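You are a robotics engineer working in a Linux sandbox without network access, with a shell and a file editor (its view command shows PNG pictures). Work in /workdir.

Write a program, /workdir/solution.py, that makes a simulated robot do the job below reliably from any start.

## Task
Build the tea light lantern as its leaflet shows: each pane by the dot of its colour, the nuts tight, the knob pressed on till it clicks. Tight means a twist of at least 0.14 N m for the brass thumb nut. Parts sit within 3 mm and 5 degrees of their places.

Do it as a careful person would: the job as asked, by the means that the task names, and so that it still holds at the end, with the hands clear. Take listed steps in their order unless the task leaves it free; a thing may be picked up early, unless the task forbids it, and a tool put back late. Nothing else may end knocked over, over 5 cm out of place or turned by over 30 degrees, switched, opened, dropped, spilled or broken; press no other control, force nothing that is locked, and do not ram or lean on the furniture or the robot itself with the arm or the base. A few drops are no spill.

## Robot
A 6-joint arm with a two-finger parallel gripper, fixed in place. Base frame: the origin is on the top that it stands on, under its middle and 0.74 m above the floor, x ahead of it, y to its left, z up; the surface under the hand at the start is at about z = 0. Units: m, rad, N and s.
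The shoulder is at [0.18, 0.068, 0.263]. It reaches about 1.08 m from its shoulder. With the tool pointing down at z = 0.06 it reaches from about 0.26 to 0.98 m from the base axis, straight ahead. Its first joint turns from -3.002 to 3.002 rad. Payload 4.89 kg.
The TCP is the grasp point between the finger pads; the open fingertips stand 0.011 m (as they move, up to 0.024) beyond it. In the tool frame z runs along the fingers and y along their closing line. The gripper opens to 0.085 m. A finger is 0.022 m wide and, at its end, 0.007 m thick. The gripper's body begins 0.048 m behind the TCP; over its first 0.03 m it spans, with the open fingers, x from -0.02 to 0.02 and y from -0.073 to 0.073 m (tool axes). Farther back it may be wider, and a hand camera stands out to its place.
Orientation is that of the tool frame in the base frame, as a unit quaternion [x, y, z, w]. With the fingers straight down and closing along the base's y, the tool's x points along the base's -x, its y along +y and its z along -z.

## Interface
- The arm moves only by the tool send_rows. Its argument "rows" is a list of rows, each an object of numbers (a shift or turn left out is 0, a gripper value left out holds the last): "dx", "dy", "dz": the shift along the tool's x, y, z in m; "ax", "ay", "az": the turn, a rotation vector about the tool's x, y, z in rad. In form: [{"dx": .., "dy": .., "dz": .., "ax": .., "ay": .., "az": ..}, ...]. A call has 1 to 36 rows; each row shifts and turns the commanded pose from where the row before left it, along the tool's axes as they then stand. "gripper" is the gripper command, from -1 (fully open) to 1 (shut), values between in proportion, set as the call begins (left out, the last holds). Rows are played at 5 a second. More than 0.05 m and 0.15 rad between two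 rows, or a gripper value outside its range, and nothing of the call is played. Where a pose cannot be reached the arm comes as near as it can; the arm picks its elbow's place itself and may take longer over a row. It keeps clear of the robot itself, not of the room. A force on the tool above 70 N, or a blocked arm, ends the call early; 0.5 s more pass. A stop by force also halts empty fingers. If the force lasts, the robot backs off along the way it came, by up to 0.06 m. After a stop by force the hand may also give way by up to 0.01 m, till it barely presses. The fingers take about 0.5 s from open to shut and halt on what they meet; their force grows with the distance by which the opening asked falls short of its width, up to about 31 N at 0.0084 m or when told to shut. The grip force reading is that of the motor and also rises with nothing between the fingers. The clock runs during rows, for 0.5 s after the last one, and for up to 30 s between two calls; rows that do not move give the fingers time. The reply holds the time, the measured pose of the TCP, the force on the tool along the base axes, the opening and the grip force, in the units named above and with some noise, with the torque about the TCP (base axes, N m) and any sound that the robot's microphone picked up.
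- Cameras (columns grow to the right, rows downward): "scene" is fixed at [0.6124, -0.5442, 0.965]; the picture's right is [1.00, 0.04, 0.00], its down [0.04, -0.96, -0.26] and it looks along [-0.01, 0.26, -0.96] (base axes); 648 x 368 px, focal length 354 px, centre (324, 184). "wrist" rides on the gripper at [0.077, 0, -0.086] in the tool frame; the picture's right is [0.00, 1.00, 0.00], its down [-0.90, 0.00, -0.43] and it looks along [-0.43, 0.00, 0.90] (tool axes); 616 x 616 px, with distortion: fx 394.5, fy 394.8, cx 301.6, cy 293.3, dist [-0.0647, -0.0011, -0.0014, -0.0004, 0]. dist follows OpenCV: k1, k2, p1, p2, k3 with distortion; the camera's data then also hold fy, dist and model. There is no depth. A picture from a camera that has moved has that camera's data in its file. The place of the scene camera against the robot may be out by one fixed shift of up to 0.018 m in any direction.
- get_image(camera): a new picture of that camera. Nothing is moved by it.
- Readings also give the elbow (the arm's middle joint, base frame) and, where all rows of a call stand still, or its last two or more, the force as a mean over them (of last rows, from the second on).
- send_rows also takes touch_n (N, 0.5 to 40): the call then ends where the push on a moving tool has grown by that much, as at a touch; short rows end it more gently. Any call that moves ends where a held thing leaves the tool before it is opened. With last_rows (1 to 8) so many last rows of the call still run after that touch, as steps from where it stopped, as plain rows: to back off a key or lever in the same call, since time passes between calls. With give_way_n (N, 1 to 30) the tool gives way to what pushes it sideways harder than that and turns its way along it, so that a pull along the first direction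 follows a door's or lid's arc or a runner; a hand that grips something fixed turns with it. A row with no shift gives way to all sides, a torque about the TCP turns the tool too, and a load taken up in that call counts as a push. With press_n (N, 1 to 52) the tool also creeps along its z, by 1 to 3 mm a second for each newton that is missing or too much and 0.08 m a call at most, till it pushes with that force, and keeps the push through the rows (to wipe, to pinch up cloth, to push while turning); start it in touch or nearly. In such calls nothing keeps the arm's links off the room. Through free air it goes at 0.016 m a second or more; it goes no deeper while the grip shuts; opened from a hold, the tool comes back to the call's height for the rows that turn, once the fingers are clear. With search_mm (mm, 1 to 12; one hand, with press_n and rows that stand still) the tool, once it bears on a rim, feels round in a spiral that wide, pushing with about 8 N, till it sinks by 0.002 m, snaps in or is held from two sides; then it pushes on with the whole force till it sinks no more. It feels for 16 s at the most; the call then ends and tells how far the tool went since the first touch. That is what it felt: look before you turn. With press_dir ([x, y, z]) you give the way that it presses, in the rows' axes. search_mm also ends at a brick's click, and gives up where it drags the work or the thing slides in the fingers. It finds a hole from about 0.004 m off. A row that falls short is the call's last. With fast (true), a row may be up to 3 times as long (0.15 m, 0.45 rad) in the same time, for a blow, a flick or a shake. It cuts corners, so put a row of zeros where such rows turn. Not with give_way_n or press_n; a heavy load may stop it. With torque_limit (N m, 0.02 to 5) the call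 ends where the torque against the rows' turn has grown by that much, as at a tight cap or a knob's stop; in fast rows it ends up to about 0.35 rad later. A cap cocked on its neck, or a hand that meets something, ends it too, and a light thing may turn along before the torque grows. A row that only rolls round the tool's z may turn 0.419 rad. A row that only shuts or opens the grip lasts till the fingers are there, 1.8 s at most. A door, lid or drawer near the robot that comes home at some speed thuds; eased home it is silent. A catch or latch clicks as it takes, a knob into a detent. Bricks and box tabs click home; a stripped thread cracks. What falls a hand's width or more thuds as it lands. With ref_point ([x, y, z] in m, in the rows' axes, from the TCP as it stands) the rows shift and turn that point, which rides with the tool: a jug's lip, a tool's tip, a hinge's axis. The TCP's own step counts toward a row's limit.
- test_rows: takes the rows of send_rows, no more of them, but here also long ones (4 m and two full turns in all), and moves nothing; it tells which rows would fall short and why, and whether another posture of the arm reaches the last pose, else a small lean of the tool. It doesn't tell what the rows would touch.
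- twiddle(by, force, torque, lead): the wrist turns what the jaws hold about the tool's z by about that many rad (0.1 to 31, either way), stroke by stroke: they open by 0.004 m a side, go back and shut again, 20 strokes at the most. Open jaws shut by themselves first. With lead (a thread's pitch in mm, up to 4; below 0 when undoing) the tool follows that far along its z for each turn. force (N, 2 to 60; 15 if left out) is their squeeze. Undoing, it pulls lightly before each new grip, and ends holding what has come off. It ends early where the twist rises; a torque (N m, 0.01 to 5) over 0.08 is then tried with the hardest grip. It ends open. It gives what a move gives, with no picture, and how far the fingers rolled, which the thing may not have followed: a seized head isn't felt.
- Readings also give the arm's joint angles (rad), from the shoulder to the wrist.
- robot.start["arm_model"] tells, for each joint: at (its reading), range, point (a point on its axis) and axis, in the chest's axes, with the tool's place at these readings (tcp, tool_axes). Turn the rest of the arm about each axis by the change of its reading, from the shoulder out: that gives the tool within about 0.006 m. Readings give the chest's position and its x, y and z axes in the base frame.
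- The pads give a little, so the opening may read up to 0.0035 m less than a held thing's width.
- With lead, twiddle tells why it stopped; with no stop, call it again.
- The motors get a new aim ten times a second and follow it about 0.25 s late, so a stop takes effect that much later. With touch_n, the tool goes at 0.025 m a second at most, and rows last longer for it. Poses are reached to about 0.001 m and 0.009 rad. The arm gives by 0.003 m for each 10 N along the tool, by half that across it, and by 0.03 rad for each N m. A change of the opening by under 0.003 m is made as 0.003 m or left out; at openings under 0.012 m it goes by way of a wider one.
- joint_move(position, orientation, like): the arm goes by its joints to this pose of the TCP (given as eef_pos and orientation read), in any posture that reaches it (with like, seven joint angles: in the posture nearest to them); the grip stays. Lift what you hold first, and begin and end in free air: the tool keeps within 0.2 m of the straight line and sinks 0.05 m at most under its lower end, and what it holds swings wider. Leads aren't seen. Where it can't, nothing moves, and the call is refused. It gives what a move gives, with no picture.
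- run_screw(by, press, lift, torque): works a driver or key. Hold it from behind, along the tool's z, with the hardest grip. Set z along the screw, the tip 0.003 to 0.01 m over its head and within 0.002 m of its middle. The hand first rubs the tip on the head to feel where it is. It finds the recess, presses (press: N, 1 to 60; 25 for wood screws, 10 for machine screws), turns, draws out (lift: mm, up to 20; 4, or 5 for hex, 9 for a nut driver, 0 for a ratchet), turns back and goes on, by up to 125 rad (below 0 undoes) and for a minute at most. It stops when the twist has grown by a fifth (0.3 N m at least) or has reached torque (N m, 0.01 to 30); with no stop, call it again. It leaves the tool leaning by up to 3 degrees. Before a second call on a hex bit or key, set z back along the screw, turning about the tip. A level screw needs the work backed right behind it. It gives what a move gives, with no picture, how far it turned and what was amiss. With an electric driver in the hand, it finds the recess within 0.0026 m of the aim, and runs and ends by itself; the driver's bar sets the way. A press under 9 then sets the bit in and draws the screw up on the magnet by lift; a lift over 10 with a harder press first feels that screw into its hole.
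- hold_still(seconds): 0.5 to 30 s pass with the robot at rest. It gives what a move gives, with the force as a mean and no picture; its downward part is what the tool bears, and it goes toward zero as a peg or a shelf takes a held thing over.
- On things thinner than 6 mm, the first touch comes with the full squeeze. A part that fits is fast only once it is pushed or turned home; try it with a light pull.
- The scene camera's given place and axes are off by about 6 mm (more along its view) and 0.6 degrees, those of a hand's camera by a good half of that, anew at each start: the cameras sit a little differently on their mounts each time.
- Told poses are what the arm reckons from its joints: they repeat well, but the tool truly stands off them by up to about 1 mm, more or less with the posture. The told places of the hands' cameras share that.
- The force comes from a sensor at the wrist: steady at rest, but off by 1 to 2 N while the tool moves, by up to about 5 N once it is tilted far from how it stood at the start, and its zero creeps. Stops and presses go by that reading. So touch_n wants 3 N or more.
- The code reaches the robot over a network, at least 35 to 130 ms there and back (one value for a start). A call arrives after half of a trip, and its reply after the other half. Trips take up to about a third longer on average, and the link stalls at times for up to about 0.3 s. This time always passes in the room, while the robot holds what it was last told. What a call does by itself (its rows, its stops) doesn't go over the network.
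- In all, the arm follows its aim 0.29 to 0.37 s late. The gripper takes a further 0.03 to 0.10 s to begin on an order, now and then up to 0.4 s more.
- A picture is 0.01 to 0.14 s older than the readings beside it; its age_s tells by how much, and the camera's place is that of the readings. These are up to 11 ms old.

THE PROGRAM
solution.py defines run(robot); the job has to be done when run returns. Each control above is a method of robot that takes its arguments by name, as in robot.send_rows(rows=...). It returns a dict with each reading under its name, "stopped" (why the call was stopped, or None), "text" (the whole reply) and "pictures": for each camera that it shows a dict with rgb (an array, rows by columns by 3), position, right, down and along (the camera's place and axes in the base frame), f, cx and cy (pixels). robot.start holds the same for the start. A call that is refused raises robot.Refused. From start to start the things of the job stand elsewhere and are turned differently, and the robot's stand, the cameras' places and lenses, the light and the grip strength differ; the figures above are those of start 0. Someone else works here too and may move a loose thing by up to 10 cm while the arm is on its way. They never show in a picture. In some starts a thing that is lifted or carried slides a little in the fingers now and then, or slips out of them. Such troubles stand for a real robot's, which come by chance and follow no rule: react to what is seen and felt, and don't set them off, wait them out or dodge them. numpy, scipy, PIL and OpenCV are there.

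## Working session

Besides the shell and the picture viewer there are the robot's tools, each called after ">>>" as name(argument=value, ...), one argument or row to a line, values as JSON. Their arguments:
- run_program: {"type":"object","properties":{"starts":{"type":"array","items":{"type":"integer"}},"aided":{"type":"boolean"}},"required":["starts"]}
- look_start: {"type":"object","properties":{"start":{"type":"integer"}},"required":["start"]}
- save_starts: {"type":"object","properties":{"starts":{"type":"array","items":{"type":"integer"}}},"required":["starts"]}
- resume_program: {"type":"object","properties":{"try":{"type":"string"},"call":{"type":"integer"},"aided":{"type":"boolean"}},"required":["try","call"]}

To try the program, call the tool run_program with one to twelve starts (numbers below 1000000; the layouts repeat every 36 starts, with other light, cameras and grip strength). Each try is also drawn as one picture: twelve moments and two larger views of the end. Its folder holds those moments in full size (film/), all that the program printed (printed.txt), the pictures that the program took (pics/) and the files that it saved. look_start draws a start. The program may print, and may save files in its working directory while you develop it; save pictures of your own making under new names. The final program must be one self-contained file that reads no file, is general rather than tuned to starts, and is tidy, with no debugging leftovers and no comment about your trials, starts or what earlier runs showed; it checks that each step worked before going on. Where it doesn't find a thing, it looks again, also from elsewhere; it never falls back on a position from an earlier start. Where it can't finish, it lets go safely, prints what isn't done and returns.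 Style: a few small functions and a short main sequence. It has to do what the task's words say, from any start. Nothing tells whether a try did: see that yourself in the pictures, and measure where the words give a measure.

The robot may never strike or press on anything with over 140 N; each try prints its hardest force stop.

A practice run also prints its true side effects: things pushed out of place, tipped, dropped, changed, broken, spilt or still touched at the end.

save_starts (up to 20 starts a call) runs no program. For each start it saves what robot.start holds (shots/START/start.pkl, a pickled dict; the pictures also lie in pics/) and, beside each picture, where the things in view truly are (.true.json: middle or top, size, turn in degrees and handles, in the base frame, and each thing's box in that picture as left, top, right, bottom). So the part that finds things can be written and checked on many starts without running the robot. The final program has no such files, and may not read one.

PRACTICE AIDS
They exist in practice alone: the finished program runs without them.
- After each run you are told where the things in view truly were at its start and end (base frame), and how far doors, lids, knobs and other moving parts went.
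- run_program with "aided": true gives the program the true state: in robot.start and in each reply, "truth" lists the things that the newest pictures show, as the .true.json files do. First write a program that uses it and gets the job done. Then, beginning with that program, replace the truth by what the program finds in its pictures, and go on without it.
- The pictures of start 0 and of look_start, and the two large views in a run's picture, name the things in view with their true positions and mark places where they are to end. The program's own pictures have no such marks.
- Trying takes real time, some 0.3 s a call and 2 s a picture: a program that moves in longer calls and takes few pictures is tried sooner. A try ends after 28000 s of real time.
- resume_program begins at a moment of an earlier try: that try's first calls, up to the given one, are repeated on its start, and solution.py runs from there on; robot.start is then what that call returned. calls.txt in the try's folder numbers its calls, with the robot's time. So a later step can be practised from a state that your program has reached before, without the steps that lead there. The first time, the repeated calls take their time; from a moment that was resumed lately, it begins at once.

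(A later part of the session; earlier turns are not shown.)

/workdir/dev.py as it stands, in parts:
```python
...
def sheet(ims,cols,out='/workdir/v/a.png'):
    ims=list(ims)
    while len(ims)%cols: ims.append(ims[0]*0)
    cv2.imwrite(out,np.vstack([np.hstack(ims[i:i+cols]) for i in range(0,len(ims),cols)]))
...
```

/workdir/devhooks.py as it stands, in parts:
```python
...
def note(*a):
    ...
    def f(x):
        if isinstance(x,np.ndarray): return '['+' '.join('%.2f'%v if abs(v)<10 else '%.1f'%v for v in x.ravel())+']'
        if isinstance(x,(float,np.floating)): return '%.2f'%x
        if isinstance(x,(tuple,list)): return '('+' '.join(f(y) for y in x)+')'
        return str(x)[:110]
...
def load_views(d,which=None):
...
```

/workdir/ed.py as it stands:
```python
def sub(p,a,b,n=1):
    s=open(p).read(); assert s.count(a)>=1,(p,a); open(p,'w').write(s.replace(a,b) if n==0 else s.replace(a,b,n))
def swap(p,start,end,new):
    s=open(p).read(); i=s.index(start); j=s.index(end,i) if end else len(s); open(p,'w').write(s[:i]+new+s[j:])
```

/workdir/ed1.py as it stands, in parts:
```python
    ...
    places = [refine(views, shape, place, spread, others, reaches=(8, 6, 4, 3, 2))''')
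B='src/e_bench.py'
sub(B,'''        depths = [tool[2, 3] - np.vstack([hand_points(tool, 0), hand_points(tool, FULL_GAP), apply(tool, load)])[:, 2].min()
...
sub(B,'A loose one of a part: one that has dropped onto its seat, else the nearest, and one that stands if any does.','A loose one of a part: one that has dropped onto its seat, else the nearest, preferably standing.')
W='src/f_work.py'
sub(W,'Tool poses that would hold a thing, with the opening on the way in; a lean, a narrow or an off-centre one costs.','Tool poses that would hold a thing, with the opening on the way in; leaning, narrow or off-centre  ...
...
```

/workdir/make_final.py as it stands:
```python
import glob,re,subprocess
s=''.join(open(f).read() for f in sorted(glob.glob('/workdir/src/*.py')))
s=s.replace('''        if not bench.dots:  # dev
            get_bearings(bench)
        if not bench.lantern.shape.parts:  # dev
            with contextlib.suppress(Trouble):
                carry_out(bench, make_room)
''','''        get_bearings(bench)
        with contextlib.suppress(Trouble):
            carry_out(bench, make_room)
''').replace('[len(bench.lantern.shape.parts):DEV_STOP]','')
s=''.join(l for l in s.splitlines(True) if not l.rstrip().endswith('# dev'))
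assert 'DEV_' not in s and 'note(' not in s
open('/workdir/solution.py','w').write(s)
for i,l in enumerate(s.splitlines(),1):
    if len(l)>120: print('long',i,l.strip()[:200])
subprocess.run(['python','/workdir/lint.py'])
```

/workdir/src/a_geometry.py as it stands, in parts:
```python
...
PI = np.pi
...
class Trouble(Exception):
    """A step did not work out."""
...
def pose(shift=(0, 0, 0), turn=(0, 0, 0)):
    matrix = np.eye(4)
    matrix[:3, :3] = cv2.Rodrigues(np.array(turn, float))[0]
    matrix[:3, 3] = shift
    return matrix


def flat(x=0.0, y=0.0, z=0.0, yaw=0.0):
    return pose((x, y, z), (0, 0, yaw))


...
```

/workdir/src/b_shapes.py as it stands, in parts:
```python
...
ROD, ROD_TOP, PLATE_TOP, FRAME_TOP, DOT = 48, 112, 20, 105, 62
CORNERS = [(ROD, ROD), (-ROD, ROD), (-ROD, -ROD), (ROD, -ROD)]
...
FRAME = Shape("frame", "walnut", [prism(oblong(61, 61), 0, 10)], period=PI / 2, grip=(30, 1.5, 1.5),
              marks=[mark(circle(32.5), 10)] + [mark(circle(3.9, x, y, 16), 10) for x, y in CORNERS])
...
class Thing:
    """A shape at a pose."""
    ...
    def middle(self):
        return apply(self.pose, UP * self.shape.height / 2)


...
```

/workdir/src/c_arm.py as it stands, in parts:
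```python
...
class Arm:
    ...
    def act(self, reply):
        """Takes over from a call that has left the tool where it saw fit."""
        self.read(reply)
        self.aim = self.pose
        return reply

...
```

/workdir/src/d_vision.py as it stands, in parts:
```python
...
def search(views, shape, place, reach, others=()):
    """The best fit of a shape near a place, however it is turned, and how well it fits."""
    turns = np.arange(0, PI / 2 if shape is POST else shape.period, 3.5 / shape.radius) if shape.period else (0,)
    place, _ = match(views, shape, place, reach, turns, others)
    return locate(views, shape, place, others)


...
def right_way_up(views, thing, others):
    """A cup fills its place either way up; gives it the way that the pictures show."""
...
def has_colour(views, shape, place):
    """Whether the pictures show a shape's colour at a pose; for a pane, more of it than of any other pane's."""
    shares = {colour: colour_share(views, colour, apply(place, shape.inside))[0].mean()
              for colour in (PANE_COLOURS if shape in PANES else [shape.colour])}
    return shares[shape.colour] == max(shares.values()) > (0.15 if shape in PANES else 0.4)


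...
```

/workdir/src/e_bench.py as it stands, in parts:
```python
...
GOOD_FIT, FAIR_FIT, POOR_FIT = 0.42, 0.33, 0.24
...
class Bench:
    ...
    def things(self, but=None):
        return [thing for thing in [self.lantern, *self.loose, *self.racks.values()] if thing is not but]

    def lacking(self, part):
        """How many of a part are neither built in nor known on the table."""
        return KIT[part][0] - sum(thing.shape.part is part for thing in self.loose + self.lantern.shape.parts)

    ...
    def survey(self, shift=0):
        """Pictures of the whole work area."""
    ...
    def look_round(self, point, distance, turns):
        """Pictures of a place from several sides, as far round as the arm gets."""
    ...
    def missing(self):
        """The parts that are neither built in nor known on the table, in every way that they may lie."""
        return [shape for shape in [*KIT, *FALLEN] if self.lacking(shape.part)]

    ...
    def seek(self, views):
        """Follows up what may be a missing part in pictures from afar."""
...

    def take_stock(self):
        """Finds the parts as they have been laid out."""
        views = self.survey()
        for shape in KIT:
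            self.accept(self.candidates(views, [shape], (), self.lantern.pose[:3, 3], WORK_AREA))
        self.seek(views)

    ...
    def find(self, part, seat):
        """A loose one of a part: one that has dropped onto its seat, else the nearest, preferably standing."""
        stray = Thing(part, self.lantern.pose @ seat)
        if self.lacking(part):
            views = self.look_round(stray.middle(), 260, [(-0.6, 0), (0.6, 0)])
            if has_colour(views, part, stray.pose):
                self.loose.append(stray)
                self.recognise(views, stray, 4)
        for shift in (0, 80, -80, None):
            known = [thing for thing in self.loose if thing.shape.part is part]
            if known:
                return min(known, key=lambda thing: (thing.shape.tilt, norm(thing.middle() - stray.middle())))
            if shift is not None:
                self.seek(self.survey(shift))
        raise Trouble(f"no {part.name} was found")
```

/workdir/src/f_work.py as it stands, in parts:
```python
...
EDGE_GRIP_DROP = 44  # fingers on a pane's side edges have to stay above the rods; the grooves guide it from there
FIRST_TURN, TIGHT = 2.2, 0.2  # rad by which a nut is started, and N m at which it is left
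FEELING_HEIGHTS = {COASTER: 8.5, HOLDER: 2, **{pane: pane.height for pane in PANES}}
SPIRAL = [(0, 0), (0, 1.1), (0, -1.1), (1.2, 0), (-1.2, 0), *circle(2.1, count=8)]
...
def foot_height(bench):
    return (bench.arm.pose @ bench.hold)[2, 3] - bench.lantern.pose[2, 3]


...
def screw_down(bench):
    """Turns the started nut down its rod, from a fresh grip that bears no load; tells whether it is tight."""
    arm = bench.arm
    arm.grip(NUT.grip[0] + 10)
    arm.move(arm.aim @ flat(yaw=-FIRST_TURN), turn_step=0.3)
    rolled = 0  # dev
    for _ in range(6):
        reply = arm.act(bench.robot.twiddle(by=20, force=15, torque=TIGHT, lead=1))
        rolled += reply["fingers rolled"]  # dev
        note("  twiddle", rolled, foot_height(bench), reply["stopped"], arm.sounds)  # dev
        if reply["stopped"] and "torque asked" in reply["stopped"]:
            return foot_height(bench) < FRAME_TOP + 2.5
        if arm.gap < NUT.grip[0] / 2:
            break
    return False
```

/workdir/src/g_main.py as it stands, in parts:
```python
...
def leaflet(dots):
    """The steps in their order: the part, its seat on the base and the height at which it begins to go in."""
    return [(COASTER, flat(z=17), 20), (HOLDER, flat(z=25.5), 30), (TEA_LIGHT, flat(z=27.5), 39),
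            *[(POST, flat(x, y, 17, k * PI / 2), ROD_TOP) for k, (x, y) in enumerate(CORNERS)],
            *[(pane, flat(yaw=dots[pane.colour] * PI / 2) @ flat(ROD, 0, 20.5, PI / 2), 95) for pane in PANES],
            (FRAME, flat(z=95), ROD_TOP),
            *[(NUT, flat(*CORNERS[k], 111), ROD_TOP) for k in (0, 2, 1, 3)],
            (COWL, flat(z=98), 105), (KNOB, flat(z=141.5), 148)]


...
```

```bash
cd /workdir; cat src/b_shapes.py
```

```text
# ---------------------------------------------------------------- shapes

def circle(radius, x=0, y=0, count=48):
    angles = np.arange(count) * 2 * PI / count
    return np.c_[x + radius * np.cos(angles), y + radius * np.sin(angles)]


def oblong(half_x, half_y, x=0, y=0):
    return np.array([(-1, -1), (1, -1), (1, 1), (-1, 1)]) * (half_x, half_y) + (x, y)


def edge_points(start, end, face, other_face):
    """Evenly spaced rows of point, direction and the normals of the two faces that meet there."""
    start, end, face, other_face = (np.reshape(array, (-1, 3)) for array in (start, end, face, other_face))
    ends = np.cumsum(norm(end - start, axis=1))
    stations = np.arange(0.9, ends[-1], 2.1)
    index = np.searchsorted(ends, stations)
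    direction = unit(end - start)[index]
    points = end[index] - direction * (ends[index] - stations)[:, None]
    return np.hstack([points, direction, face[index], other_face[index]])


class Body:
    """An outline that is scaled along a profile of (scale, height) pairs."""

    def __init__(self, outline, profile, x=0, y=0):
        self.centre, self.half = np.array([x, y]), np.abs(outline).max(0)
        self.round = len(outline) > 20
        self.profile = np.array(profile, float)
        rings = np.array([np.c_[outline * scale + (x, y), np.full(len(outline), z)]
                          for scale, z in [(0, profile[0][1]), *profile, (0, profile[-1][1])]])
        beside = np.roll(rings, -1, 1)
        faces = unit(np.cross(beside[1:] - rings[:-1], rings[1:] - beside[:-1]))
        self.edges = np.vstack([
            edge_points(rings[1:-1], beside[1:-1], faces[:-1], faces[1:]),
            edge_points(rings[1:-2], rings[2:-1], faces[1:-1], np.roll(faces, 1, 1)[1:-1])])

    def distance(self, points):
        """About how far the points lie outside; hollows count as filled."""
        offset, z = np.abs(points[..., :2] - self.centre), points[..., 2]
        nearest = np.full(z.shape, np.inf)
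        for (scale0, z0), (scale1, z1) in zip(self.profile, self.profile[1:]):
            if z1 > z0:
                scale = np.interp(z, (z0, z1), (scale0, scale1))
                aside = (np.hypot(offset[..., 0], offset[..., 1]) - scale * self.half[0] if self.round else
                         np.maximum(offset[..., 0] - scale * self.half[0], offset[..., 1] - scale * self.half[1]))
                nearest = np.minimum(nearest, np.maximum(aside, np.maximum(z0 - z, z - z1)))
        return nearest


def turned(*profile, x=0, y=0):
    return Body(circle(1), profile, x, y)


def prism(outline, bottom, top):
    return Body(np.array(outline, float), [(1, bottom), (1, top)])


def mark(outline, z, normal=UP):
    """The edges of a hole or a dot in a level face; they show towards the normal."""
    points = np.c_[outline, np.full(len(outline), z)]
    normals = np.broadcast_to(normal, points.shape)
    return edge_points(points, np.roll(points, -1, 0), normals, normals * 0)


class Shape:
    """A kind of part, standing on its origin. It looks the same again after a turn by its period.

    Its grip is its width between the pads, the height of the fingertips on it and the least height of their corners.
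    """

    def __init__(self, name, colour, bodies, marks=(), period=0.0, grip=None):
        self.name, self.colour, self.bodies, self.period, self.grip = name, colour, bodies, period, grip
        self.part, self.tilt, self.rest, self.contrast = self, 0, flat(), 1.0
        self.edges = np.vstack([body.edges for body in bodies] + list(marks))
        self.radius = norm(self.edges[:, :2], axis=1).max()
        self.height = bodies[0].profile[:, 1].max()
        steps = np.linspace(-0.75, 0.75, 5)
        points = np.array(list(itertools.product(steps, steps, (0.3, 0.5, 0.7)))) * abs(bodies[0].edges[:, :3]).max(0)
        self.inside = points[bodies[0].distance(points) < 0]

    def distance(self, points):
        return np.min([body.distance(points) for body in self.bodies], axis=0)

    def outline(self, eye):
        """Points and directions of the edges that face an eye."""
        point, direction, face, other_face = np.split(self.edges, 4, axis=1)
        front, other_front = (((eye - point) * normal).sum(1) > 0 for normal in (face, other_face))
        sharp = (face * other_face).sum(1) < 0.8
        shown = (front != other_front) | (sharp & front)
        return point[shown], direction[shown]


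class Tipped(Shape):
    """A part that has tipped over towards its x by some degrees. It is gripped at its waist, a height on its axis."""

    def __init__(self, part, tilt, waist, width, colour=None):
        bodies = [prism(oblong(10, 10), 0, POST.height)] if part is POST else part.bodies
        super().__init__(part.name, colour or part.colour, bodies,
                         period=0 if tilt == 180 else PI if part in (POST, *PANES) else 2 * PI)
        edges = self.edges if part is POST else part.edges
        turn = pose(turn=(0, tilt * DEG, 0)) @ flat(z=-waist, yaw=PI / 2 * (part in PANES))
        self.part, self.tilt, self.waist = part, tilt, waist
        self.contrast = 0.87 if 0 < tilt < 180 else 1.0  # a part on its side shows fainter edges
        self.rest = raised(turn, -apply(turn, edges[:, :3])[:, 2].min())
        self.edges = (edges.reshape(-1, 3) @ turn[:3, :3].T).reshape(-1, 12) + np.r_[self.rest[:3, 3], np.zeros(9)]
        self.radius, self.height = norm(self.edges[:, :2], axis=1).max(), self.edges[:, 2].max()
        self.inside = apply(self.rest, self.inside)
        self.grip = (width, apply(self.rest, UP * waist)[2] - 4.5, 1.5)

    def distance(self, points):
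        return super().distance(apply(inv(self.rest), points))


def detail(body, edges):
    """Some edges that are looked for on their own, with the body that may hide them."""
    shape = Shape("detail", None, [body])
    shape.edges = edges
    return shape


ROD, ROD_TOP, PLATE_TOP, FRAME_TOP, DOT = 48, 112, 20, 105, 62
CORNERS = [(ROD, ROD), (-ROD, ROD), (-ROD, -ROD), (ROD, -ROD)]
SIDES = [(1, 0), (0, 1), (-1, 0), (0, -1)]
PANE_COLOURS = ("red", "yellow", "green", "blue")

BASE = Shape("base", "slate", period=PI / 2,
             bodies=[prism(oblong(72, 72), 0, PLATE_TOP)]
             + [turned((2.8, PLATE_TOP), (2.8, ROD_TOP - 1), (2, ROD_TOP), x=x, y=y) for x, y in CORNERS],
             marks=[mark(circle(6.5, DOT * x, DOT * y, 16), PLATE_TOP) for x, y in SIDES]
             + [mark(oblong(11.2, 11.2, x, y), PLATE_TOP) for x, y in CORNERS] + [mark(circle(29.2), PLATE_TOP)])
COASTER = Shape("coaster", "cork", [turned((28, 0), (28, 13), (23, 13), (23, 8))], grip=(56, 6.5, 1.5))
HOLDER = Shape("holder", "brass", [turned((22, 0), (22, 13), (20.5, 13), (20.5, 2))], grip=(44, 6.5, 1.5))
TEA_LIGHT = Shape("tea light", "wax", [turned((19, 0), (19, 20)), turned((1, 20), (1, 28))], grip=(38, 12, 8))
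TEA_LIGHT.inside[:, 2] = TEA_LIGHT.height  # only its top shows the wax
POST = Shape("post", "walnut", period=2 * PI, grip=(20, 50, 46), marks=[mark(circle(3.6, count=16), 78)],
             bodies=[prism([(-10, -10), (-2.25, -10), (-2.25, -4.8), (2.25, -4.8), (2.25, -10), (10, -10), (10, 10),
                            (-10, 10), (-10, 2.25), (-4.8, 2.25), (-4.8, -2.25), (-10, -2.25)], 0, 78)])
PANES = [Shape(colour + " pane", colour, [prism(oblong(42, 1.5), 0, 72)], period=PI, grip=(3, 41, 37))
         for colour in PANE_COLOURS]
FRAME = Shape("frame", "walnut", [prism(oblong(61, 61), 0, 10)], period=PI / 2, grip=(30, 1.5, 1.5),
              marks=[mark(circle(32.5), 10)] + [mark(circle(3.9, x, y, 16), 10) for x, y in CORNERS])
NUT = Shape("nut", "brass", [turned((7, 0), (7, 7), (11, 7.7), (11, 16), (8, 18))], grip=(22, 5, 1.5),
            marks=[mark(circle(3.4, count=16), 0, -UP)])
COWL = Shape("cowl", "copper", [turned((31.3, 0), (31.3, 6.5), (37, 6.5), (37, 7.5), (14, 22), (14, 40), (12.5, 42),
                                       (3, 42), (3, 50))], grip=(28, 24, 22))
KNOB = Shape("knob", "walnut", [turned((8, 0), (8, 9), (10.8, 10.6), (12, 16.5), (11, 22), (7, 25.7))], grip=(24, 8, 3),
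             marks=[mark(circle(3.4, count=16), 0, -UP)])
RACK = Shape("a pane's share of the rack", "cork", [prism(oblong(52, 19), 0, 20)])

# A pane's lower corner, seen edge on; the upper lips of a post's grooves;
# and what tells a cup's top from its bottom: the foot of its wall, or its wick.
PANE_CORNER = detail(PANES[0].bodies[0], np.array([(-42.0, 0, 0, 0, 1, 0, -1, 0, 0, 0, 0, -1)]))
GROOVES = detail(POST.bodies[0], np.array([edge for edge in POST.bodies[0].edges
                                           if abs(max(edge[:2])) < 2.3 and edge[2] > 50]))
INWARDS = np.c_[-circle(1), np.zeros(48)]
TOPS = {COASTER: detail(turned((28, 0), (28, 8.5)), mark(circle(23), 8.5, INWARDS)),
        HOLDER: detail(turned((22, 0), (22, 2)), mark(circle(20.5), 2, INWARDS)),
        TEA_LIGHT: detail(TEA_LIGHT.bodies[0], TEA_LIGHT.bodies[1].edges)}

LYING_POST, POST_BY_ENDS = Tipped(POST, 90, 39, 20), Tipped(POST, 90, 39, 78)
FLAT_PANES = [Tipped(pane, 90, 36, 84) for pane in PANES]
WHEELS = [Tipped(cup, 90, 6.5, cup.grip[0]) for cup in (COASTER, HOLDER)]
FALLEN = [LYING_POST, *FLAT_PANES, *WHEELS, *[Tipped(NUT, tilt, 12, 22) for tilt in (70, 90, 180)],
          *[Tipped(KNOB, tilt, 16.5, 24) for tilt in (73, 80, 87, 180)],
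          *[Tipped(cup, 180, 6.5, cup.grip[0]) for cup in (COASTER, HOLDER)],
          *[Tipped(TEA_LIGHT, tilt, 10, 38, "tin") for tilt in (90, 156)]]


class Thing:
    """A shape at a pose."""

    def __init__(self, shape, place):
        self.shape, self.pose = shape, place

    def distance(self, points):
        return self.shape.distance(apply(inv(self.pose), points))

    def middle(self):
        return apply(self.pose, UP * self.shape.height / 2)


class Lantern(Shape):
    """The base with all that has been built on it."""

    def __init__(self):
        super().__init__("lantern", BASE.colour, BASE.bodies, period=BASE.period)
        self.edges, self.parts = BASE.edges, []

    def add(self, shape, seat):
        self.parts.append(Thing(shape, seat))
        if shape in (FRAME, COWL):
            self.edges = np.vstack([self.edges, shape.edges + np.r_[seat[:3, 3], np.zeros(9)]])

    def distance(self, points):
        return np.min([part.distance(points) for part in [BASE, *self.parts]], axis=0)

    def top(self):
        return max([ROD_TOP] + [part.pose[2, 3] + part.shape.height for part in self.parts])


def block(corners, x_from, x_to, spacing):
    """Points all through a four-cornered figure in the tool's y and z that is drawn out along its x."""
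    a, b, c, d = np.array(corners, float)
    xs, across, along = (np.linspace(0, 1, int(length / spacing) + 2)
                         for length in (x_to - x_from, norm(b - a), norm(d - a)))
    figure = [(a + (b - a) * u) * (1 - v) + (d + (c - d) * u) * v for u in across for v in along]
    return np.array([(x_from + (x_to - x_from) * x, *point) for x in xs for point in figure])


@functools.cache
def fingers(gap):
    """The convex pieces of the fingers and the palm as points in the tool frame."""
    half, tip = gap / 2, fingertip(gap)
    finger = [block([(half, tip), (half + 8, tip), (half + 8, tip - 38), (half, tip - 38)], -11, 11, 5),
              block([(half + 8, tip - 4), (half + 15, tip - 9), (half + 17, tip - 47), (half, tip - 38)], -11, 11, 6),
              block([(half, tip - 39), (half + 36, tip - 47), (half / 2 + 54, -72), (14, -62)], -19, 19, 8)]
    return finger + [piece * (1, -1, 1) for piece in finger] + [block(oblong(40, 20, 0, -72), -20, 20, 8)]


HAND_BODY = np.vstack([block(oblong(42, 50, 0, -138), -42, 42, 20), block(oblong(22, 25, 0, -104), 56, 106, 12),
                       block(oblong(22, 23, 0, -92), -76, -38, 12)])


def fingertip(gap):
    """How far the fingertips stand beyond the grasp point."""
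    return np.interp(gap, (0, 30, 60, 85), (24, 24, 19.3, 11))
```

```bash
cd /workdir; sed -n 1,200p devhooks.py | grep -n "load_views" ; grep -n "def load_views" -A14 *.py | head -30; grep -n "get_image" runs/041_start90/calls.txt | awk -F'[ :]' '{print NR, $0}' | sed -n '50,75p' | cut -c1-100
```

```text
51:        v=load_views(src or here,[k])[0]; v.source=(src or here,k); b.overview.append(v.table_only())
57:def load_views(d,which=None):
devhooks.py:57:def load_views(d,which=None):
devhooks.py-58-    import json
devhooks.py-59-    fs=[f for f in sorted(_glob.glob(d+'/pics/*_wrist.png'),key=lambda f:int(f.split('/')[-1].split('_')[0]))]; ps=sorted(_glob.glob(d+'/view*.pkl')); fs=fs[len(fs)-len(ps):]; out=[]
devhooks.py-60-    last=_pk.load(open(ps[-1],'rb'))
devhooks.py-61-    for k,(f,p) in enumerate(zip(fs,ps),1):
devhooks.py-62-        if which is not None and k not in which: continue
devhooks.py-63-        P=json.load(open(f[:-4]+'.json')); P['rgb']=cv2.imread(f)[:,:,::-1].copy(); m=_pk.load(open(p,'rb'))
devhooks.py-64-        v=View(P,m['tool'],last['seat'],m['gap'],last['wood']); v.number=k; v.meta=m; v.things=[Thing(_shape(n),q) for n,q in m['things']]
devhooks.py-65-        if 'lantern' in m:
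devhooks.py-66-            v.lantern=Thing(Lantern(),m['lantern'])
devhooks.py-67-            for n,q in m['parts']: v.lantern.shape.add(_SH[n],q)
devhooks.py-68-        out.append(v)
devhooks.py-69-    return out
devhooks.py-70-_SH['junk']=Shape('junk','none',[turned((20,0),(20,30))])
--
solution.py:1824:def load_views(d,which=None):
solution.py-1825-    import json
solution.py-1826-    fs=[f for f in sorted(_glob.glob(d+'/pics/*_wrist.png'),key=lambda f:int(f.split('/')[-1].split('_')[0]))]; ps=sorted(_glob.glob(d+'/view*.pkl')); fs=fs[len(fs)-len(ps):]; out=[]
solution.py-1827-    last=_pk.load(open(ps[-1],'rb'))
solution.py-1828-    for k,(f,p) in enumerate(zip(fs,ps),1):
solution.py-1829-        if which is not None and k not in which: continue
solution.py-1830-        P=json.load(open(f[:-4]+'.json')); P['rgb']=cv2.imread(f)[:,:,::-1].copy(); m=_pk.load(open(p,'rb'))
solution.py-1831-        v=View(P,m['tool'],last['seat'],m['gap'],last['wood']); v.number=k; v.meta=m; v.things=[Thing(_shape(n),q) for n,q in m['things']]
solution.py-1832-        if 'lantern' in m:
solution.py-1833-            v.lantern=Thing(Lantern(),m['lantern'])
solution.py-1834-            for n,q in m['parts']: v.lantern.shape.add(_SH[n],q)
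solution.py-1835-        out.append(v)
solution.py-1836-    return out
solution.py-1837-_SH['junk']=Shape('junk','none',[turned((20,0),(20,30))])
50 233:233 417.7 s get_image
51 236:236 424.4 s get_image
52 245:245 436.2 s get_image
53 250:250 440.8 s get_image
54 256:256 448.8 s get_image
55 258:258 450.2 s get_image
56 263:263 453.8 s get_image
57 266:266 456.7 s get_image
58 288:288 495.0 s get_image
59 296:296 504.6 s get_image
60 298:298 505.9 s get_image
61 303:303 511.9 s get_image
62 306:306 514.8 s get_image
63 315:315 534.9 s get_image
64 320:320 539.2 s get_image
65 328:328 548.9 s get_image
66 330:330 550.1 s get_image
67 335:335 554.3 s get_image
68 338:338 557.2 s get_image
69 347:347 575.1 s get_image
70 352:352 578.6 s get_image
71 358:358 586.7 s get_image
72 360:360 588.1 s get_image
73 369:369 595.3 s get_image
74 372:372 598.6 s get_image
75 375:375 611.7 s get_image
```

```bash
cd /workdir; cat > x90.py <<'E'
from dev import *
d='runs/041_start90'
vs=load_views(d)
print(len(vs))
for v in vs[60:]:
    print(v.number, v.meta.get('t'), v.tool[:3,3].round(), end=' | ')
E
python x90.py; grep -n "get_image" runs/041_start90/calls.txt | sed -n '95,125p' | tr '\n' ' '
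```

```text
114
61 511.8 [ 629. -186.  213.] | 62 514.7 [ 628. -186.  193.] | 63 534.8 [ 629. -184.  160.] | 64 539.1 [ 398. -158.  153.] | 65 548.8 [ 398. -159.   74.] | 66 550.0 [ 398. -159.   74.] | 67 554.2 [ 561. -253.  214.] | 68 557.1 [ 561. -253.  194.] | 69 575.0 [ 562. -254.  161.] | 70 578.5 [472. -78. 154.] | 71 586.6 [471. -78.  74.] | 72 588.0 [471. -78.  74.] | 73 595.3 [ 502. -121.  267.] | 74 598.5 [ 498. -121.  267.] | 75 611.6 [ 656. -183.  165.] | 76 615.4 [ 662. -209.  166.] | 77 618.4 [ 625. -224.  166.] | 78 652.6 [ 624. -305.  223.] | 79 655.6 [ 612. -320.  223.] | 80 660.3 [442. -26. 153.] | 81 668.3 [442. -26.  74.] | 82 669.8 [442. -26.  74.] | 83 675.1 [ 629. -320.  213.] | 84 678.1 [ 629. -320.  193.] | 85 693.8 [ 629. -320.  160.] | 86 696.9 [ 690. -237.  223.] | 87 699.9 [ 680. -254.  224.] | 88 702.4 [ 564. -385.  329.] | 89 704.6 [ 399. -319.  356.] | 90 706.6 [ 289. -253.  348.] | 91 709.3 [386. -12. 348.] | 92 711.3 [511. -41. 356.] | 93 713.5 [ 677. -108.  328.] | 94 730.0 [ 630. -305.  192.] | 95 733.6 [ 634. -333.  193.] | 96 736.7 [ 593. -341.  192.] | 97 769.4 [ 460. -430.  328.] | 98 772.0 [ 295. -364.  355.] | 99 774.0 [ 185. -298.  348.] | 100 776.6 [281. -57. 347.] | 101 778.6 [406. -86. 355.] | 102 780.9 [ 573. -152.  328.] | 103 797.0 [ 566. -243.  204.] | 104 800.6 [ 569. -270.  205.] | 105 803.6 [ 530. -280.  204.] | 106 836.6 [ 668. -341.  329.] | 107 838.8 [ 502. -275.  356.] | 108 840.9 [ 393. -210.  348.] | 109 843.5 [490.  32. 348.] | 110 845.5 [614.   3. 356.] | 111 847.7 [780. -63. 329.] | 112 864.0 [ 642. -148.  204.] | 113 867.6 [ 650. -174.  206.] | 114 870.7 [ 613. -192.  204.] | 446:446 733.7 s get_image 449:449 736.7 s get_image 452:452 769.5 s get_image 455:455 772.1 s get_image 458:458 774.1 s get_image 461:461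 776.7 s get_image 464:464 778.7 s get_image 467:467 780.9 s get_image 470:470 797.1 s get_image 473:473 800.7 s get_image 476:476 803.7 s get_image 479:479 836.7 s get_image 482:482 838.9 s get_image 485:485 840.9 s get_image 488:488 843.5 s get_image 491:491 845.6 s get_image 494:494 847.8 s get_image 497:497 864.1 s get_image 500:500 867.7 s get_image 503:503 870.8 s get_image 
```

```bash
cd /workdir; cat > x90.py <<'E'
from dev import *
d='runs/041_start90'
vs=load_views(d,[73,74,91,92])
sheet([v.rgb[:,:,::-1] for v in vs],2)
E
python x90.py
```

```text
(no output)
```

View /workdir/v/a.png

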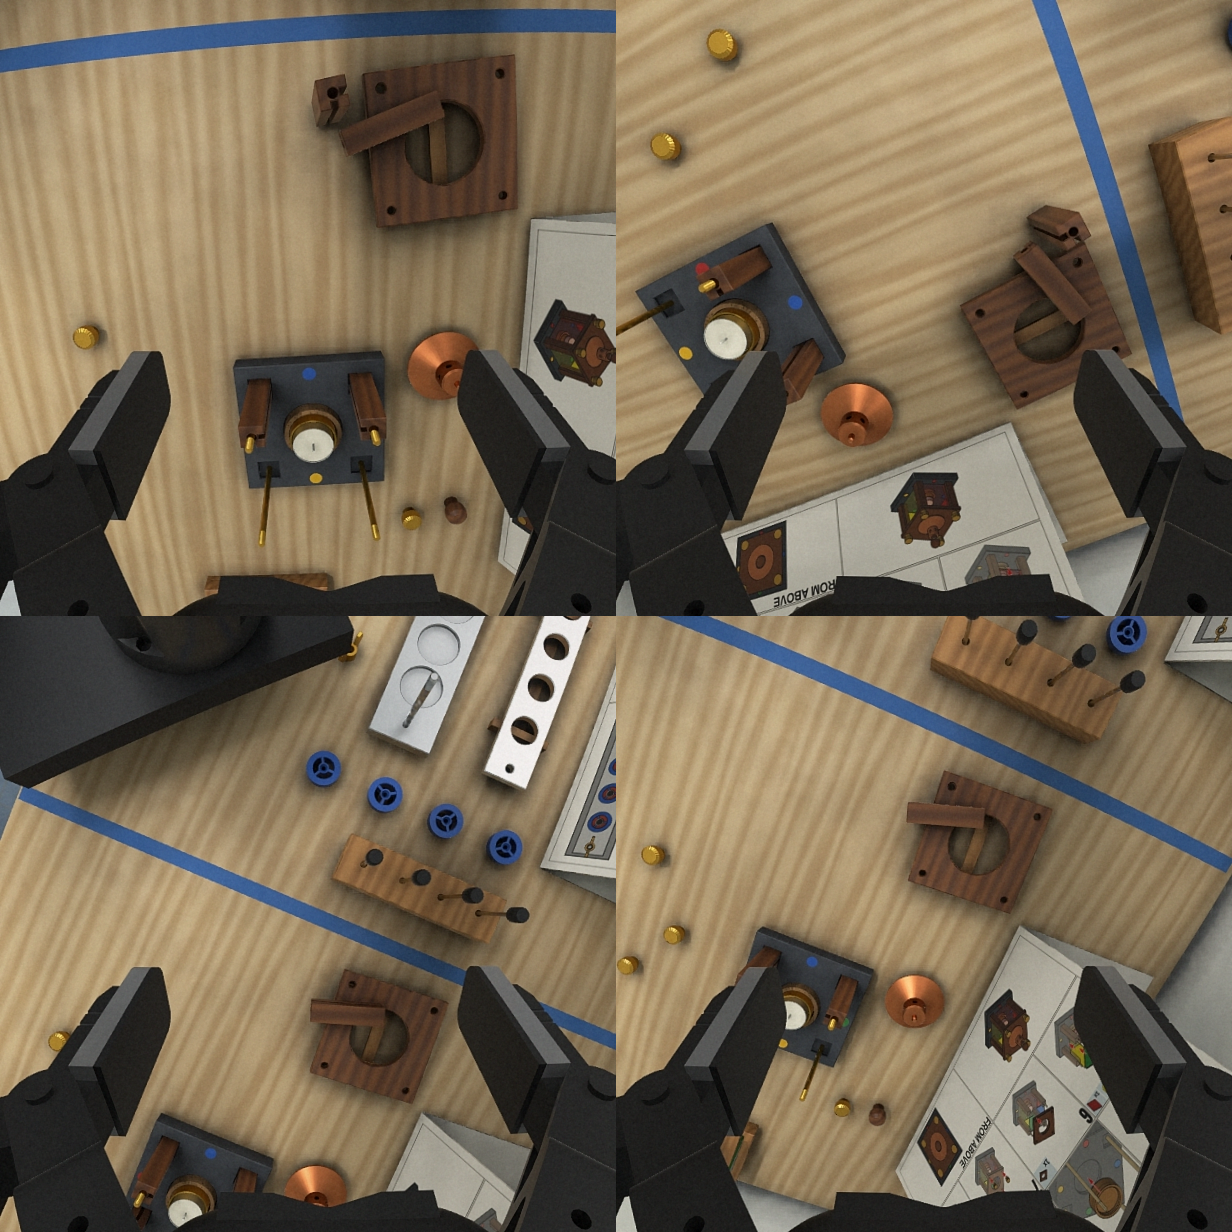

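```bash
cd /workdir; cp -r src old/v41; cat > e1.py <<'E'
from ed import *
p='src/e_bench.py'
sub(p,'''    def lacking(self, part):
''','''    def known(self, part):
        return [thing for thing in self.loose if thing.shape.part is part]

    def lacking(self, part):
''')
sub(p,'''        for shift in (0, 80, -80, None):
            known = [thing for thing in self.loose if thing.shape.part is part]
            if known:
                return min(known, key=lambda thing: (thing.shape.tilt, norm(thing.middle() - stray.middle())))
            if shift is not None:
                self.seek(self.survey(shift))
        raise Trouble(f"no {part.name} was found")
''','''        for shift in (0, 80, -80):
            if not self.known(part):
                self.seek(self.survey(shift))
        for frame in self.known(FRAME) if not self.known(part) else []:
            self.search_top(frame, part)
        if not self.known(part):
            raise Trouble(f"no {part.name} was found")
        return min(self.known(part), key=lambda thing: (thing.shape.tilt, norm(thing.middle() - stray.middle())))
''')
sub(p,'''    def take_stock(self):
''','''    def search_top(self, frame, part):
        """Looks for a part that may have dropped onto the loose frame. It may be of the same wood, so edges decide."""
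        views, others, fits = self.look_round(frame.middle(), 260, [(-1.6, 10), (0, -10), (1.2, 10)]), self.things(), []
        for shape, x, y in itertools.product([shape for shape in self.missing() if shape.part is part], *[(-40, 0, 40)] * 2):
            place, score = search(views, shape, frame.pose @ flat(x, y, FRAME.height), 21, others)
            fits.append((score / shape.contrast * has_colour(views, shape, place), Thing(shape, place)))
        score, thing = max(fits, key=lambda fit: fit[0])
        note("  on the frame", *["t%d %s %.2f;" % (t.shape.tilt, t.pose[:3, 3].round(), s) for s, t in sorted(fits, key=lambda f: -f[0])[:8]])  # dev
        if score > GOOD_FIT:
            self.loose.append(right_way_up(views, thing, others))

    def take_stock(self):
''')
p='src/f_work.py'
sub(p,'''    rolled = 0  # dev
    for _ in range(6):
        reply = arm.act(bench.robot.twiddle(by=20, force=15, torque=TIGHT, lead=1))
        rolled += reply["fingers rolled"]  # dev
        note("  twiddle", rolled, foot_height(bench), reply["stopped"], arm.sounds)  # dev
        if reply["stopped"] and "torque asked" in reply["stopped"]:
            return foot_height(bench) < FRAME_TOP + 2.5
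''','''    turn = FIRST_TURN
    for _ in range(6):
        reply = arm.act(bench.robot.twiddle(by=20, force=15, torque=TIGHT, lead=PITCH))
        turn += reply["fingers rolled"]
        note("  twiddle", turn, foot_height(bench), reply["stopped"], arm.sounds)  # dev
        if reply["stopped"] and "torque asked" in reply["stopped"]:
            return NUT_START - PITCH * turn / (2 * PI) < FRAME_TOP + 1
''')
sub(p,'''FIRST_TURN, TIGHT = 2.2, 0.2  # rad by which a nut is started, and N m at which it is left
''','''NUT_START, PITCH = 111, 1  # the height at which a nut meets its thread, and its way per turn
FIRST_TURN, TIGHT = 2.2, 0.2  # rad by which a nut is started, and N m at which it is left
''')
sub(p,'''from a fresh grip that bears no load; tells whether it is tight."""''','''from a fresh grip that bears no load; tells whether it is tight on the frame."""''')
sub('src/g_main.py','flat(*CORNERS[k], 111)','flat(*CORNERS[k], NUT_START)')
E
python e1.py; grep -n "hold_still" runs/041_start90/calls.txt | tail -12; cat build.sh; grep -n "fingers rolled" -r runs/041_start89/printed.txt | head -2
```

```text
113:113 235.6 s hold_still
178:178 353.9 s hold_still
215:215 398.9 s hold_still
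227:227 412.7 s hold_still
246:246 437.3 s hold_still
316:316 536.1 s hold_still
348:348 576.3 s hold_still
416:416 695.1 s hold_still
#!/bin/bash
cd /workdir; cat src/*.py devhooks.py > solution.py; for a in "$@"; do if [ -f "$a" ]; then cat "$a" >> solution.py; else echo "$a" >> solution.py; fi; done; python lint.py
```

```bash
cd /workdir; cat > e1.py <<'E'
from ed import *
p='src/e_bench.py'
swap(p,'''        views, others, fits = self.look_round(frame''','''        score, thing = max(fits''','''        views = self.look_round(frame.middle(), 260, [(-1.6, 10), (0, -10), (1.2, 10)])
        others, fits = self.things(), []
        for shape in [shape for shape in self.missing() if shape.part is part]:
            for x, y in itertools.product((-40, 0, 40), repeat=2):
                place, score = search(views, shape, frame.pose @ flat(x, y, FRAME.height), 21, others)
                fits.append((score / shape.contrast * has_colour(views, shape, place), Thing(shape, place)))
''')
E
python e1.py; sed -n '/def search_top/,/def take_stock/p' src/e_bench.py; ./build.sh "DEV_RESUME='/workdir/runs/041_start90/cp_06.pkl'" "DEV_STOP=7"; sed -n 1,56p devhooks.py
```

```text
    def search_top(self, frame, part):
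        """Looks for a part that may have dropped onto the loose frame. It may be of the same wood, so edges decide."""
        views = self.look_round(frame.middle(), 260, [(-1.6, 10), (0, -10), (1.2, 10)])
        others, fits = self.things(), []
        for shape in [shape for shape in self.missing() if shape.part is part]:
            for x, y in itertools.product((-40, 0, 40), repeat=2):
                place, score = search(views, shape, frame.pose @ flat(x, y, FRAME.height), 21, others)
                fits.append((score / shape.contrast * has_colour(views, shape, place), Thing(shape, place)))
        score, thing = max(fits, key=lambda fit: fit[0])
        note("  on the frame", *["t%d %s %.2f;" % (t.shape.tilt, t.pose[:3, 3].round(), s) for s, t in sorted(fits, key=lambda f: -f[0])[:8]])  # dev
        if score > GOOD_FIT:
            self.loose.append(right_way_up(views, thing, others))

    def take_stock(self):
unused []


import pickle as _pk, time as _time, os as _os, glob as _glob
DEV_MOST=14; DEV_STOP=99; DEV_RESUME=None
_log=[None]; _t0=_time.time(); _shown=[]; _bench=[None]; _count=[0]; _truth={}
def note(*a):
    if _log[0] is None: _log[0]=open('log.txt','w')
    def f(x):
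        if isinstance(x,np.ndarray): return '['+' '.join('%.2f'%v if abs(v)<10 else '%.1f'%v for v in x.ravel())+']'
        if isinstance(x,(float,np.floating)): return '%.2f'%x
        if isinstance(x,(tuple,list)): return '('+' '.join(f(y) for y in x)+')'
        return str(x)[:110]
    t=_bench[0].arm.reply['t'] if _bench[0] else 0
    print('%4.0f'%t,*map(f,a),file=_log[0],flush=True)
def snap(bench,v,reply):
    _bench[0]=bench; _count[0]+=1; v.number=_count[0]; tr=reply.get('truth')
    v.meta=dict(tool=v.tool,seat=bench.seat,gap=bench.arm.gap,wood=bench.wood,held=bench.held and bench.held.shape.name,hold=bench.hold,t=bench.arm.reply['t'],
        things=[(_key(t.shape),t.pose) for t in bench.loose+list(bench.racks.values())],lantern=bench.lantern.pose,parts=[(t.shape.name,t.pose) for t in bench.lantern.shape.parts],truth=tr)
    _pk.dump(v.meta,open('view%03d.pkl'%_count[0],'wb'))
    if tr and bench.held:
        c=[t for t in (tr['things'] if isinstance(tr,dict) else tr) if bench.held.shape.name in t['name'] and (bench.held.shape is not TEA_LIGHT or 'white' in t['name'])]
        if c and norm(np.array([t['centre'] for t in c])*1000-bench.held.middle(),axis=1).min()<40:
            m=apply(v.tool@bench.hold,UP*(14 if bench.held.shape is TEA_LIGHT else bench.held.shape.height/2)); t=min(c,key=lambda t:norm(np.array(t['centre'])*1000-m))
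            note('    v%d truth-est (tool axes)'%v.number,v.tool[:3,:3].T@(np.array(t['centre'])*1000-m),'tilt',t['tilt'])
def show(view,shape,place,others=()):
    p=view.project(apply(place,view.edges(shape,place,others)[0])); q=view.project(apply(place,shape.edges[:,:3]))
    c=(q.min(0)+q.max(0))/2; h=int(min(308,max(q.max(0)-q.min(0))/2+25)); lo=np.clip(c-h,0,616-2*h).astype(int); z=300/(2*h)
    im=cv2.resize(view.rgb[lo[1]:lo[1]+2*h,lo[0]:lo[0]+2*h,::-1],(300,300),interpolation=cv2.INTER_CUBIC if z>1 else cv2.INTER_AREA)
    for r in (p-lo+.5)*z-.5: cv2.circle(im,tuple(np.round(r*16).astype(int).tolist()),10,(255,255,0),-1,cv2.LINE_AA,4)
    cv2.putText(im,'%s v%d t%.0f'%(shape.name,view.number,_bench[0].arm.reply['t']),(3,14),0,.45,(0,255,0),1)
    _shown.append(1); cv2.imwrite('show%03d.jpg'%len(_shown),im)
_SH={s.name:s for s in [BASE,*KIT,RACK]}
def _key(s): return s.name if s.part is s else (s.name,s.tilt,s.waist,s.grip[0])
def _shape(k): return _SH[k] if isinstance(k,str) else ([s for s in FALLEN if _key(s)==k] or [Tipped(_SH[k[0]],*k[1:])])[0]
def checkpoint(bench):
    bench.robot.hold_still(seconds=0.5); n=len(bench.lantern.shape.parts)
    d=dict(seat=bench.seat,told_seat=bench.told_seat,wood=bench.wood,dots=bench.dots,base=bench.lantern.pose,aim=bench.arm.aim,pose=bench.arm.pose,t=bench.arm.reply['t'],
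        racks=[(k.name,t.pose) for k,t in bench.racks.items()],loose=[(_key(t.shape),t.pose) for t in bench.loose],built=[(t.shape.name,t.pose) for t in bench.lantern.shape.parts],
        overview=[getattr(v,'source',(None,v.number)) for v in bench.overview])
    _pk.dump(d,open('cp_%02d.pkl'%n,'wb')); note('CHECKPOINT',n,'real',_time.time()-_t0,'cpu',_time.process_time(),'MB',__import__('resource').getrusage(0).ru_maxrss//1000)
def dev_begin(b):
    _bench[0]=b; t=b.robot.start['t']
    if t<1: return
    best=[(abs(d['t']+.6-t)+norm(d['pose'][:3,3]-b.arm.pose[:3,3]),f,d) for f in _glob.glob(DEV_RESUME or '/workdir/runs/*/cp_[0-9][0-9].pkl') for d in [_pk.load(open(f,'rb'))]]
    e,path,d=min(best,key=lambda x:x[0]); note('RESUME',path,e); here=_os.path.dirname(path)
    b.arm.aim=d['aim'] if e<3 else b.arm.aim; b.seat,b.told_seat,b.wood,b.dots=d['seat'],d['told_seat'],d['wood'],d['dots']; b.lantern.pose=d['base']
    b.racks={_SH[n]:Thing(RACK,p) for n,p in d.get('racks',[])}
    for n,p in d['loose']: b.put(Thing(_shape(n),p),p)
    for n,p in d['built']: b.lantern.shape.add(_SH[n],p)
    for src,k in d['overview']:
        v=load_views(src or here,[k])[0]; v.source=(src or here,k); b.overview.append(v.table_only())
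    b.map=open_table(b.overview,b.things())
def dev_trouble(b,trouble):
    _count.append(1)
    if len(_count)>DEV_MOST or str(trouble).startswith('no ') and str(trouble).endswith('found'): raise SystemExit('dev stop: %s'%trouble)
    if 'slipped' in str(trouble): note(b.arm.reply['text'].replace('\n',' | ')[-89:])
```

>>> resume_program(
  try="041_start90",
  call=416,
)

```text
start 90: the program crashed; ended at 695 s after 0 calls; force stops 0; side effects: none; picture: runs/042_start90/film.png
truly, at the start (base frame, m): slate lantern base middle [0.629, -0.255, 0.056], turned -45.0 degrees; cork coaster middle [0.671, -0.444, 0.007], turned -62.0 degrees; tea light holder middle [0.455, -0.243, 0.007], turned -53.0 degrees; white tea light middle [0.641, -0.037, 0.014], turned -52.0 degrees; grooved post middle [0.6, -0.074, 0.039], turned -60.0 degrees; grooved post middle [0.471, -0.08, 0.039], turned -160.0 degrees; grooved post middle [0.574, -0.132, 0.039], turned 50.0 degrees; grooved post middle [0.442, -0.027, 0.039], turned 142.0 degrees; red pane middle [0.794, -0.487, 0.042], turned -46.0 degrees; yellow pane middle [0.734, -0.545, 0.042], turned -46.0 degrees; green pane middle [0.823, -0.459, 0.042], turned -46.0 degrees; blue pane middle [0.763, -0.517, 0.042], turned -46.0 degrees; top frame middle [0.532, 0.017, 0.017], turned -40.0 degrees; copper vent cowl middle [0.687, -0.122, 0.025], turned 126.0 degrees; brass thumb nut middle [0.507, -0.437, 0.009], turned -45.0 degrees; brass thumb nut middle [0.71, -0.355, 0.009], turned 104.0 degrees
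truly, at the end (base frame, m): slate lantern base middle [0.629, -0.254, 0.056], turned -45.0 degrees; cork coaster middle [0.63, -0.254, 0.023], turned -17.0 degrees; tea light holder middle [0.629, -0.254, 0.032], turned -52.0 degrees; white tea light middle [0.629, -0.254, 0.042], turned -112.0 degrees; grooved post middle [0.629, -0.185, 0.056], turned 45.0 degrees; grooved post middle [0.487, -0.006, 0.032], turned -157.0 degrees; grooved post middle [0.562, -0.254, 0.056], turned 135.0 degrees; grooved post middle [0.629, -0.322, 0.056], turned -135.0 degrees; red pane middle [0.794, -0.487, 0.042], turned -46.0 degrees; yellow pane middle [0.734, -0.545, 0.042], turned -46.0 degrees; green pane middle [0.823, -0.459, 0.042], turned -46.0 degrees; blue pane middle [0.763, -0.517, 0.042], turned -46.0 degrees; top frame middle [0.532, 0.017, 0.017], turned -40.0 degrees; copper vent cowl middle [0.687, -0.122, 0.025], turned 126.0 degrees; brass thumb nut middle [0.507, -0.437, 0.009], turned -45.0 degrees; brass thumb nut middle [0.403, -0.328, 0.009], turned 50.0 degrees
Traceback (most recent call last):
  File "solution.py", line 1770, in run
    bench = Bench(robot)
  File "solution.py", line 854, in __init__
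    self.told_seat = inv(self.arm.pose) @ camera_pose(robot.start["pictures"]["wrist"])
                                                      ~~~~~~~~~~~~~~~~~~~~~~~^^^^^^^^^
KeyError: 'wrist'
```

```bash
cd /workdir; sed -n '413,418p' runs/041_start90/calls.txt; head -3 runs/040_start83/log.txt; head -3 runs/040_start83/calls.txt; grep -n "told_seat" runs/040_start83/solution.py | head; tail -5 runs/040_start83/solution.py
```

```text
413 692.6 s send_rows
414 693.8 s send_rows
415 693.9 s get_image
416 695.1 s hold_still
417 695.3 s test_rows
418 696.9 s send_rows
1 0.1 s test_rows
2 2.0 s send_rows
3 2.2 s get_image
853:        self.told_seat = inv(self.arm.pose) @ camera_pose(robot.start["pictures"]["wrist"])
854:        self.seat, self.wood = self.told_seat, WOOD
884:        view = View(picture, camera_pose(picture) @ inv(self.told_seat), self.seat, self.arm.gap, self.wood)
1776:    d=dict(seat=bench.seat,told_seat=bench.told_seat,wood=bench.wood,dots=bench.dots,base=bench.lantern.pose,aim=bench.arm.aim,pose=bench.arm.pose,t=bench.arm.reply['t'],
1785:    b.arm.aim=d['aim'] if e<3 else b.arm.aim; b.seat,b.told_seat,b.wood,b.dots=d['seat'],d['told_seat'],d['wood'],d['dots']; b.lantern.pose=d['base']
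    def say(tag): print(tag,(arm.pose[:3,3]-(0,0,z0)).round(2),'roll %.2f'%posture(arm.pose)[1],arm.reply['ft_force'],round(arm.gap,1),(arm.reply['stopped'] or '')[:50],arm.sounds,arm.reply['t'])
    say('start')
    for k in range(7):
        r=arm.act(robot.twiddle(by=0.6 if k<4 else 2,force=15,torque=0.2,lead=1)); say('twiddle %.2f'%r['fingers rolled'])
        if k==0: print(r['text'][-150:])head: cannot open 'runs/040_start83/log.txt' for reading: No such file or directory
```

>>> resume_program(
  try="041_start90",
  call=415,
)

```text
start 90: the program ran to its end; ended at 1013 s after 163 calls; force stops 0; side effects: none; picture: runs/043_start90/film.png
truly, at the start (base frame, m): slate lantern base middle [0.629, -0.255, 0.056], turned -45.0 degrees; cork coaster middle [0.671, -0.444, 0.007], turned -62.0 degrees; tea light holder middle [0.455, -0.243, 0.007], turned -53.0 degrees; white tea light middle [0.641, -0.037, 0.014], turned -52.0 degrees; grooved post middle [0.6, -0.074, 0.039], turned -60.0 degrees; grooved post middle [0.471, -0.08, 0.039], turned -160.0 degrees; grooved post middle [0.574, -0.132, 0.039], turned 50.0 degrees; grooved post middle [0.442, -0.027, 0.039], turned 142.0 degrees; red pane middle [0.794, -0.487, 0.042], turned -46.0 degrees; yellow pane middle [0.734, -0.545, 0.042], turned -46.0 degrees; green pane middle [0.823, -0.459, 0.042], turned -46.0 degrees; blue pane middle [0.763, -0.517, 0.042], turned -46.0 degrees; top frame middle [0.532, 0.017, 0.017], turned -40.0 degrees; copper vent cowl middle [0.687, -0.122, 0.025], turned 126.0 degrees; brass thumb nut middle [0.507, -0.437, 0.009], turned -45.0 degrees; brass thumb nut middle [0.71, -0.355, 0.009], turned 104.0 degrees
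truly, at the end (base frame, m): slate lantern base middle [0.629, -0.254, 0.056], turned -45.0 degrees; cork coaster middle [0.63, -0.254, 0.023], turned -17.0 degrees; tea light holder middle [0.629, -0.254, 0.032], turned -52.0 degrees; white tea light middle [0.629, -0.254, 0.042], turned -112.0 degrees; grooved post middle [0.629, -0.185, 0.056], turned 45.0 degrees; grooved post middle [0.697, -0.254, 0.056], turned -45.0 degrees; grooved post middle [0.562, -0.254, 0.056], turned 135.0 degrees; grooved post middle [0.629, -0.322, 0.056], turned -135.0 degrees; red pane middle [0.794, -0.487, 0.042], turned -46.0 degrees; yellow pane middle [0.734, -0.545, 0.042], turned -46.0 degrees; green pane middle [0.823, -0.459, 0.042], turned -46.0 degrees; blue pane middle [0.763, -0.517, 0.042], turned -46.0 degrees; top frame middle [0.532, 0.017, 0.017], turned -40.0 degrees; copper vent cowl middle [0.687, -0.122, 0.025], turned 126.0 degrees; brass thumb nut middle [0.507, -0.437, 0.009], turned -45.0 degrees; brass thumb nut middle [0.403, -0.328, 0.009], turned 50.0 degrees
The lantern is built.
```

```bash
cd /workdir; grep -v "candidates\|aslant" runs/043_start90/log.txt | cut -c1-260 | head -60; python make_final.py; wc solution.py
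```

```text
 694 RESUME /workdir/runs/041_start90/cp_06.pkl 0.96
 694 CHECKPOINT 6 real 404.53 cpu 2.11 MB 200
 891   on the frame t90 [487.  -5.  22.] 0.84; t90 [487.  -5.  22.] 0.84; t90 [498.  17.  22.] 0.45; t90 [548.  72.  22.] 0.30; t90 [524. -44.  22.] 0.29; t90 [542.  66.  22.] 0.28; t90 [544.  -1.  22.] 0.24; t90 [583.  44.  22.] 0.24;
 891 grasp post 90 [480.5 -17.7 48.7] posture [-0.01 2.15 414.1] lean 42.00 way 3 opening 38 hold x 28.22
 915   see post [1.13 -0.27 0.00] [0.00 0.00 0.00] 0.62 1.00
 924   see post [-1.96 -0.13 0.00] [0.00 0.00 -0.05] 0.54 0.33
 925   closed 20 15.00 20.10 19.80
 925   hold moved [-0.49 -0.08 0.43] [-0.32 -0.00 -0.06] 0.29
 927 touch down post 0 [450.6 -92.5 0.00] lean 48.24
 937   lower 30.00 True foot [-14.0 240.2 29.8] [1.30 1.30 -3.60]
 938   miss [-0.55 -0.45 -0.44] 1
 941   lower 6.00 True foot [-12.9 239.7 6.32] [1.30 1.40 -3.60]
 944     stop [447.8 -109.1 26.4] gap 20.10 stopped in row 11: the force on the tool changed by as much as was asked; the commanded pose now lies on the r 
 944   lower -12.00 False foot [-12.9 239.6 -1.08] [0.90 1.20 -3.40]
 957 accept post 0 [451.3 -92.1 0.00] -101.08 0.72
 957 grasp post 0 [451.3 -92.1 74.0] posture [-0.57 -0.38 528.0] lean 0.00 way 3 opening 38 hold x 0.00
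 976   see post [-0.13 -0.45 0.00] [0.00 0.00 -0.28] 0.63 0.92
 985   see post [0.36 0.69 0.00] [0.00 0.00 0.11] 0.51 0.89
 987   closed 20 15.00 20.10 19.50
 987   hold moved [-0.05 1.37 -0.00] [0.00 -0.06 -0.49] 0.48
 988   seat [48.0 -48.0 17.0] -90.00
 991   hold [-0.01 0.01 -0.00] [-0.03 -0.01 -0.04] 0.86 gap 20.10
 991   lantern [0.14 0.44 0.00] 0.09 0.62
 994   hold [-0.01 0.00 -0.01] [-0.00 -0.01 -0.08] 0.86 gap 20.10
 994   lantern [0.17 -0.15 0.00] 0.02 0.65
 996   miss [0.35 0.32 0.00] 1
 999   lower 108 True foot [47.4 -48.3 108.3] [-0.90 0.40 0.20]
1005   lower 23.00 True foot [47.4 -48.3 23.0] [-0.30 0.70 0.20]
1007     stop [696.6 -254.3 91.1] gap 20.10 stopped in row 11: the force on the tool changed by as much as was asked; the commanded pose now lies on the r 
1007   lower 11.00 False foot [47.5 -48.4 17.3] [-0.70 0.30 0.70]
1011   left [0.47 -1.41 0.00] 0.58 True
1011 CHECKPOINT 7 real 740.93 cpu 149.47 MB 325
unused []
long 1597 """Turns the started nut down its rod, from a fresh grip that bears no load; tells whether it is tight on the frame."""
 1743 10612 84819 solution.py
```

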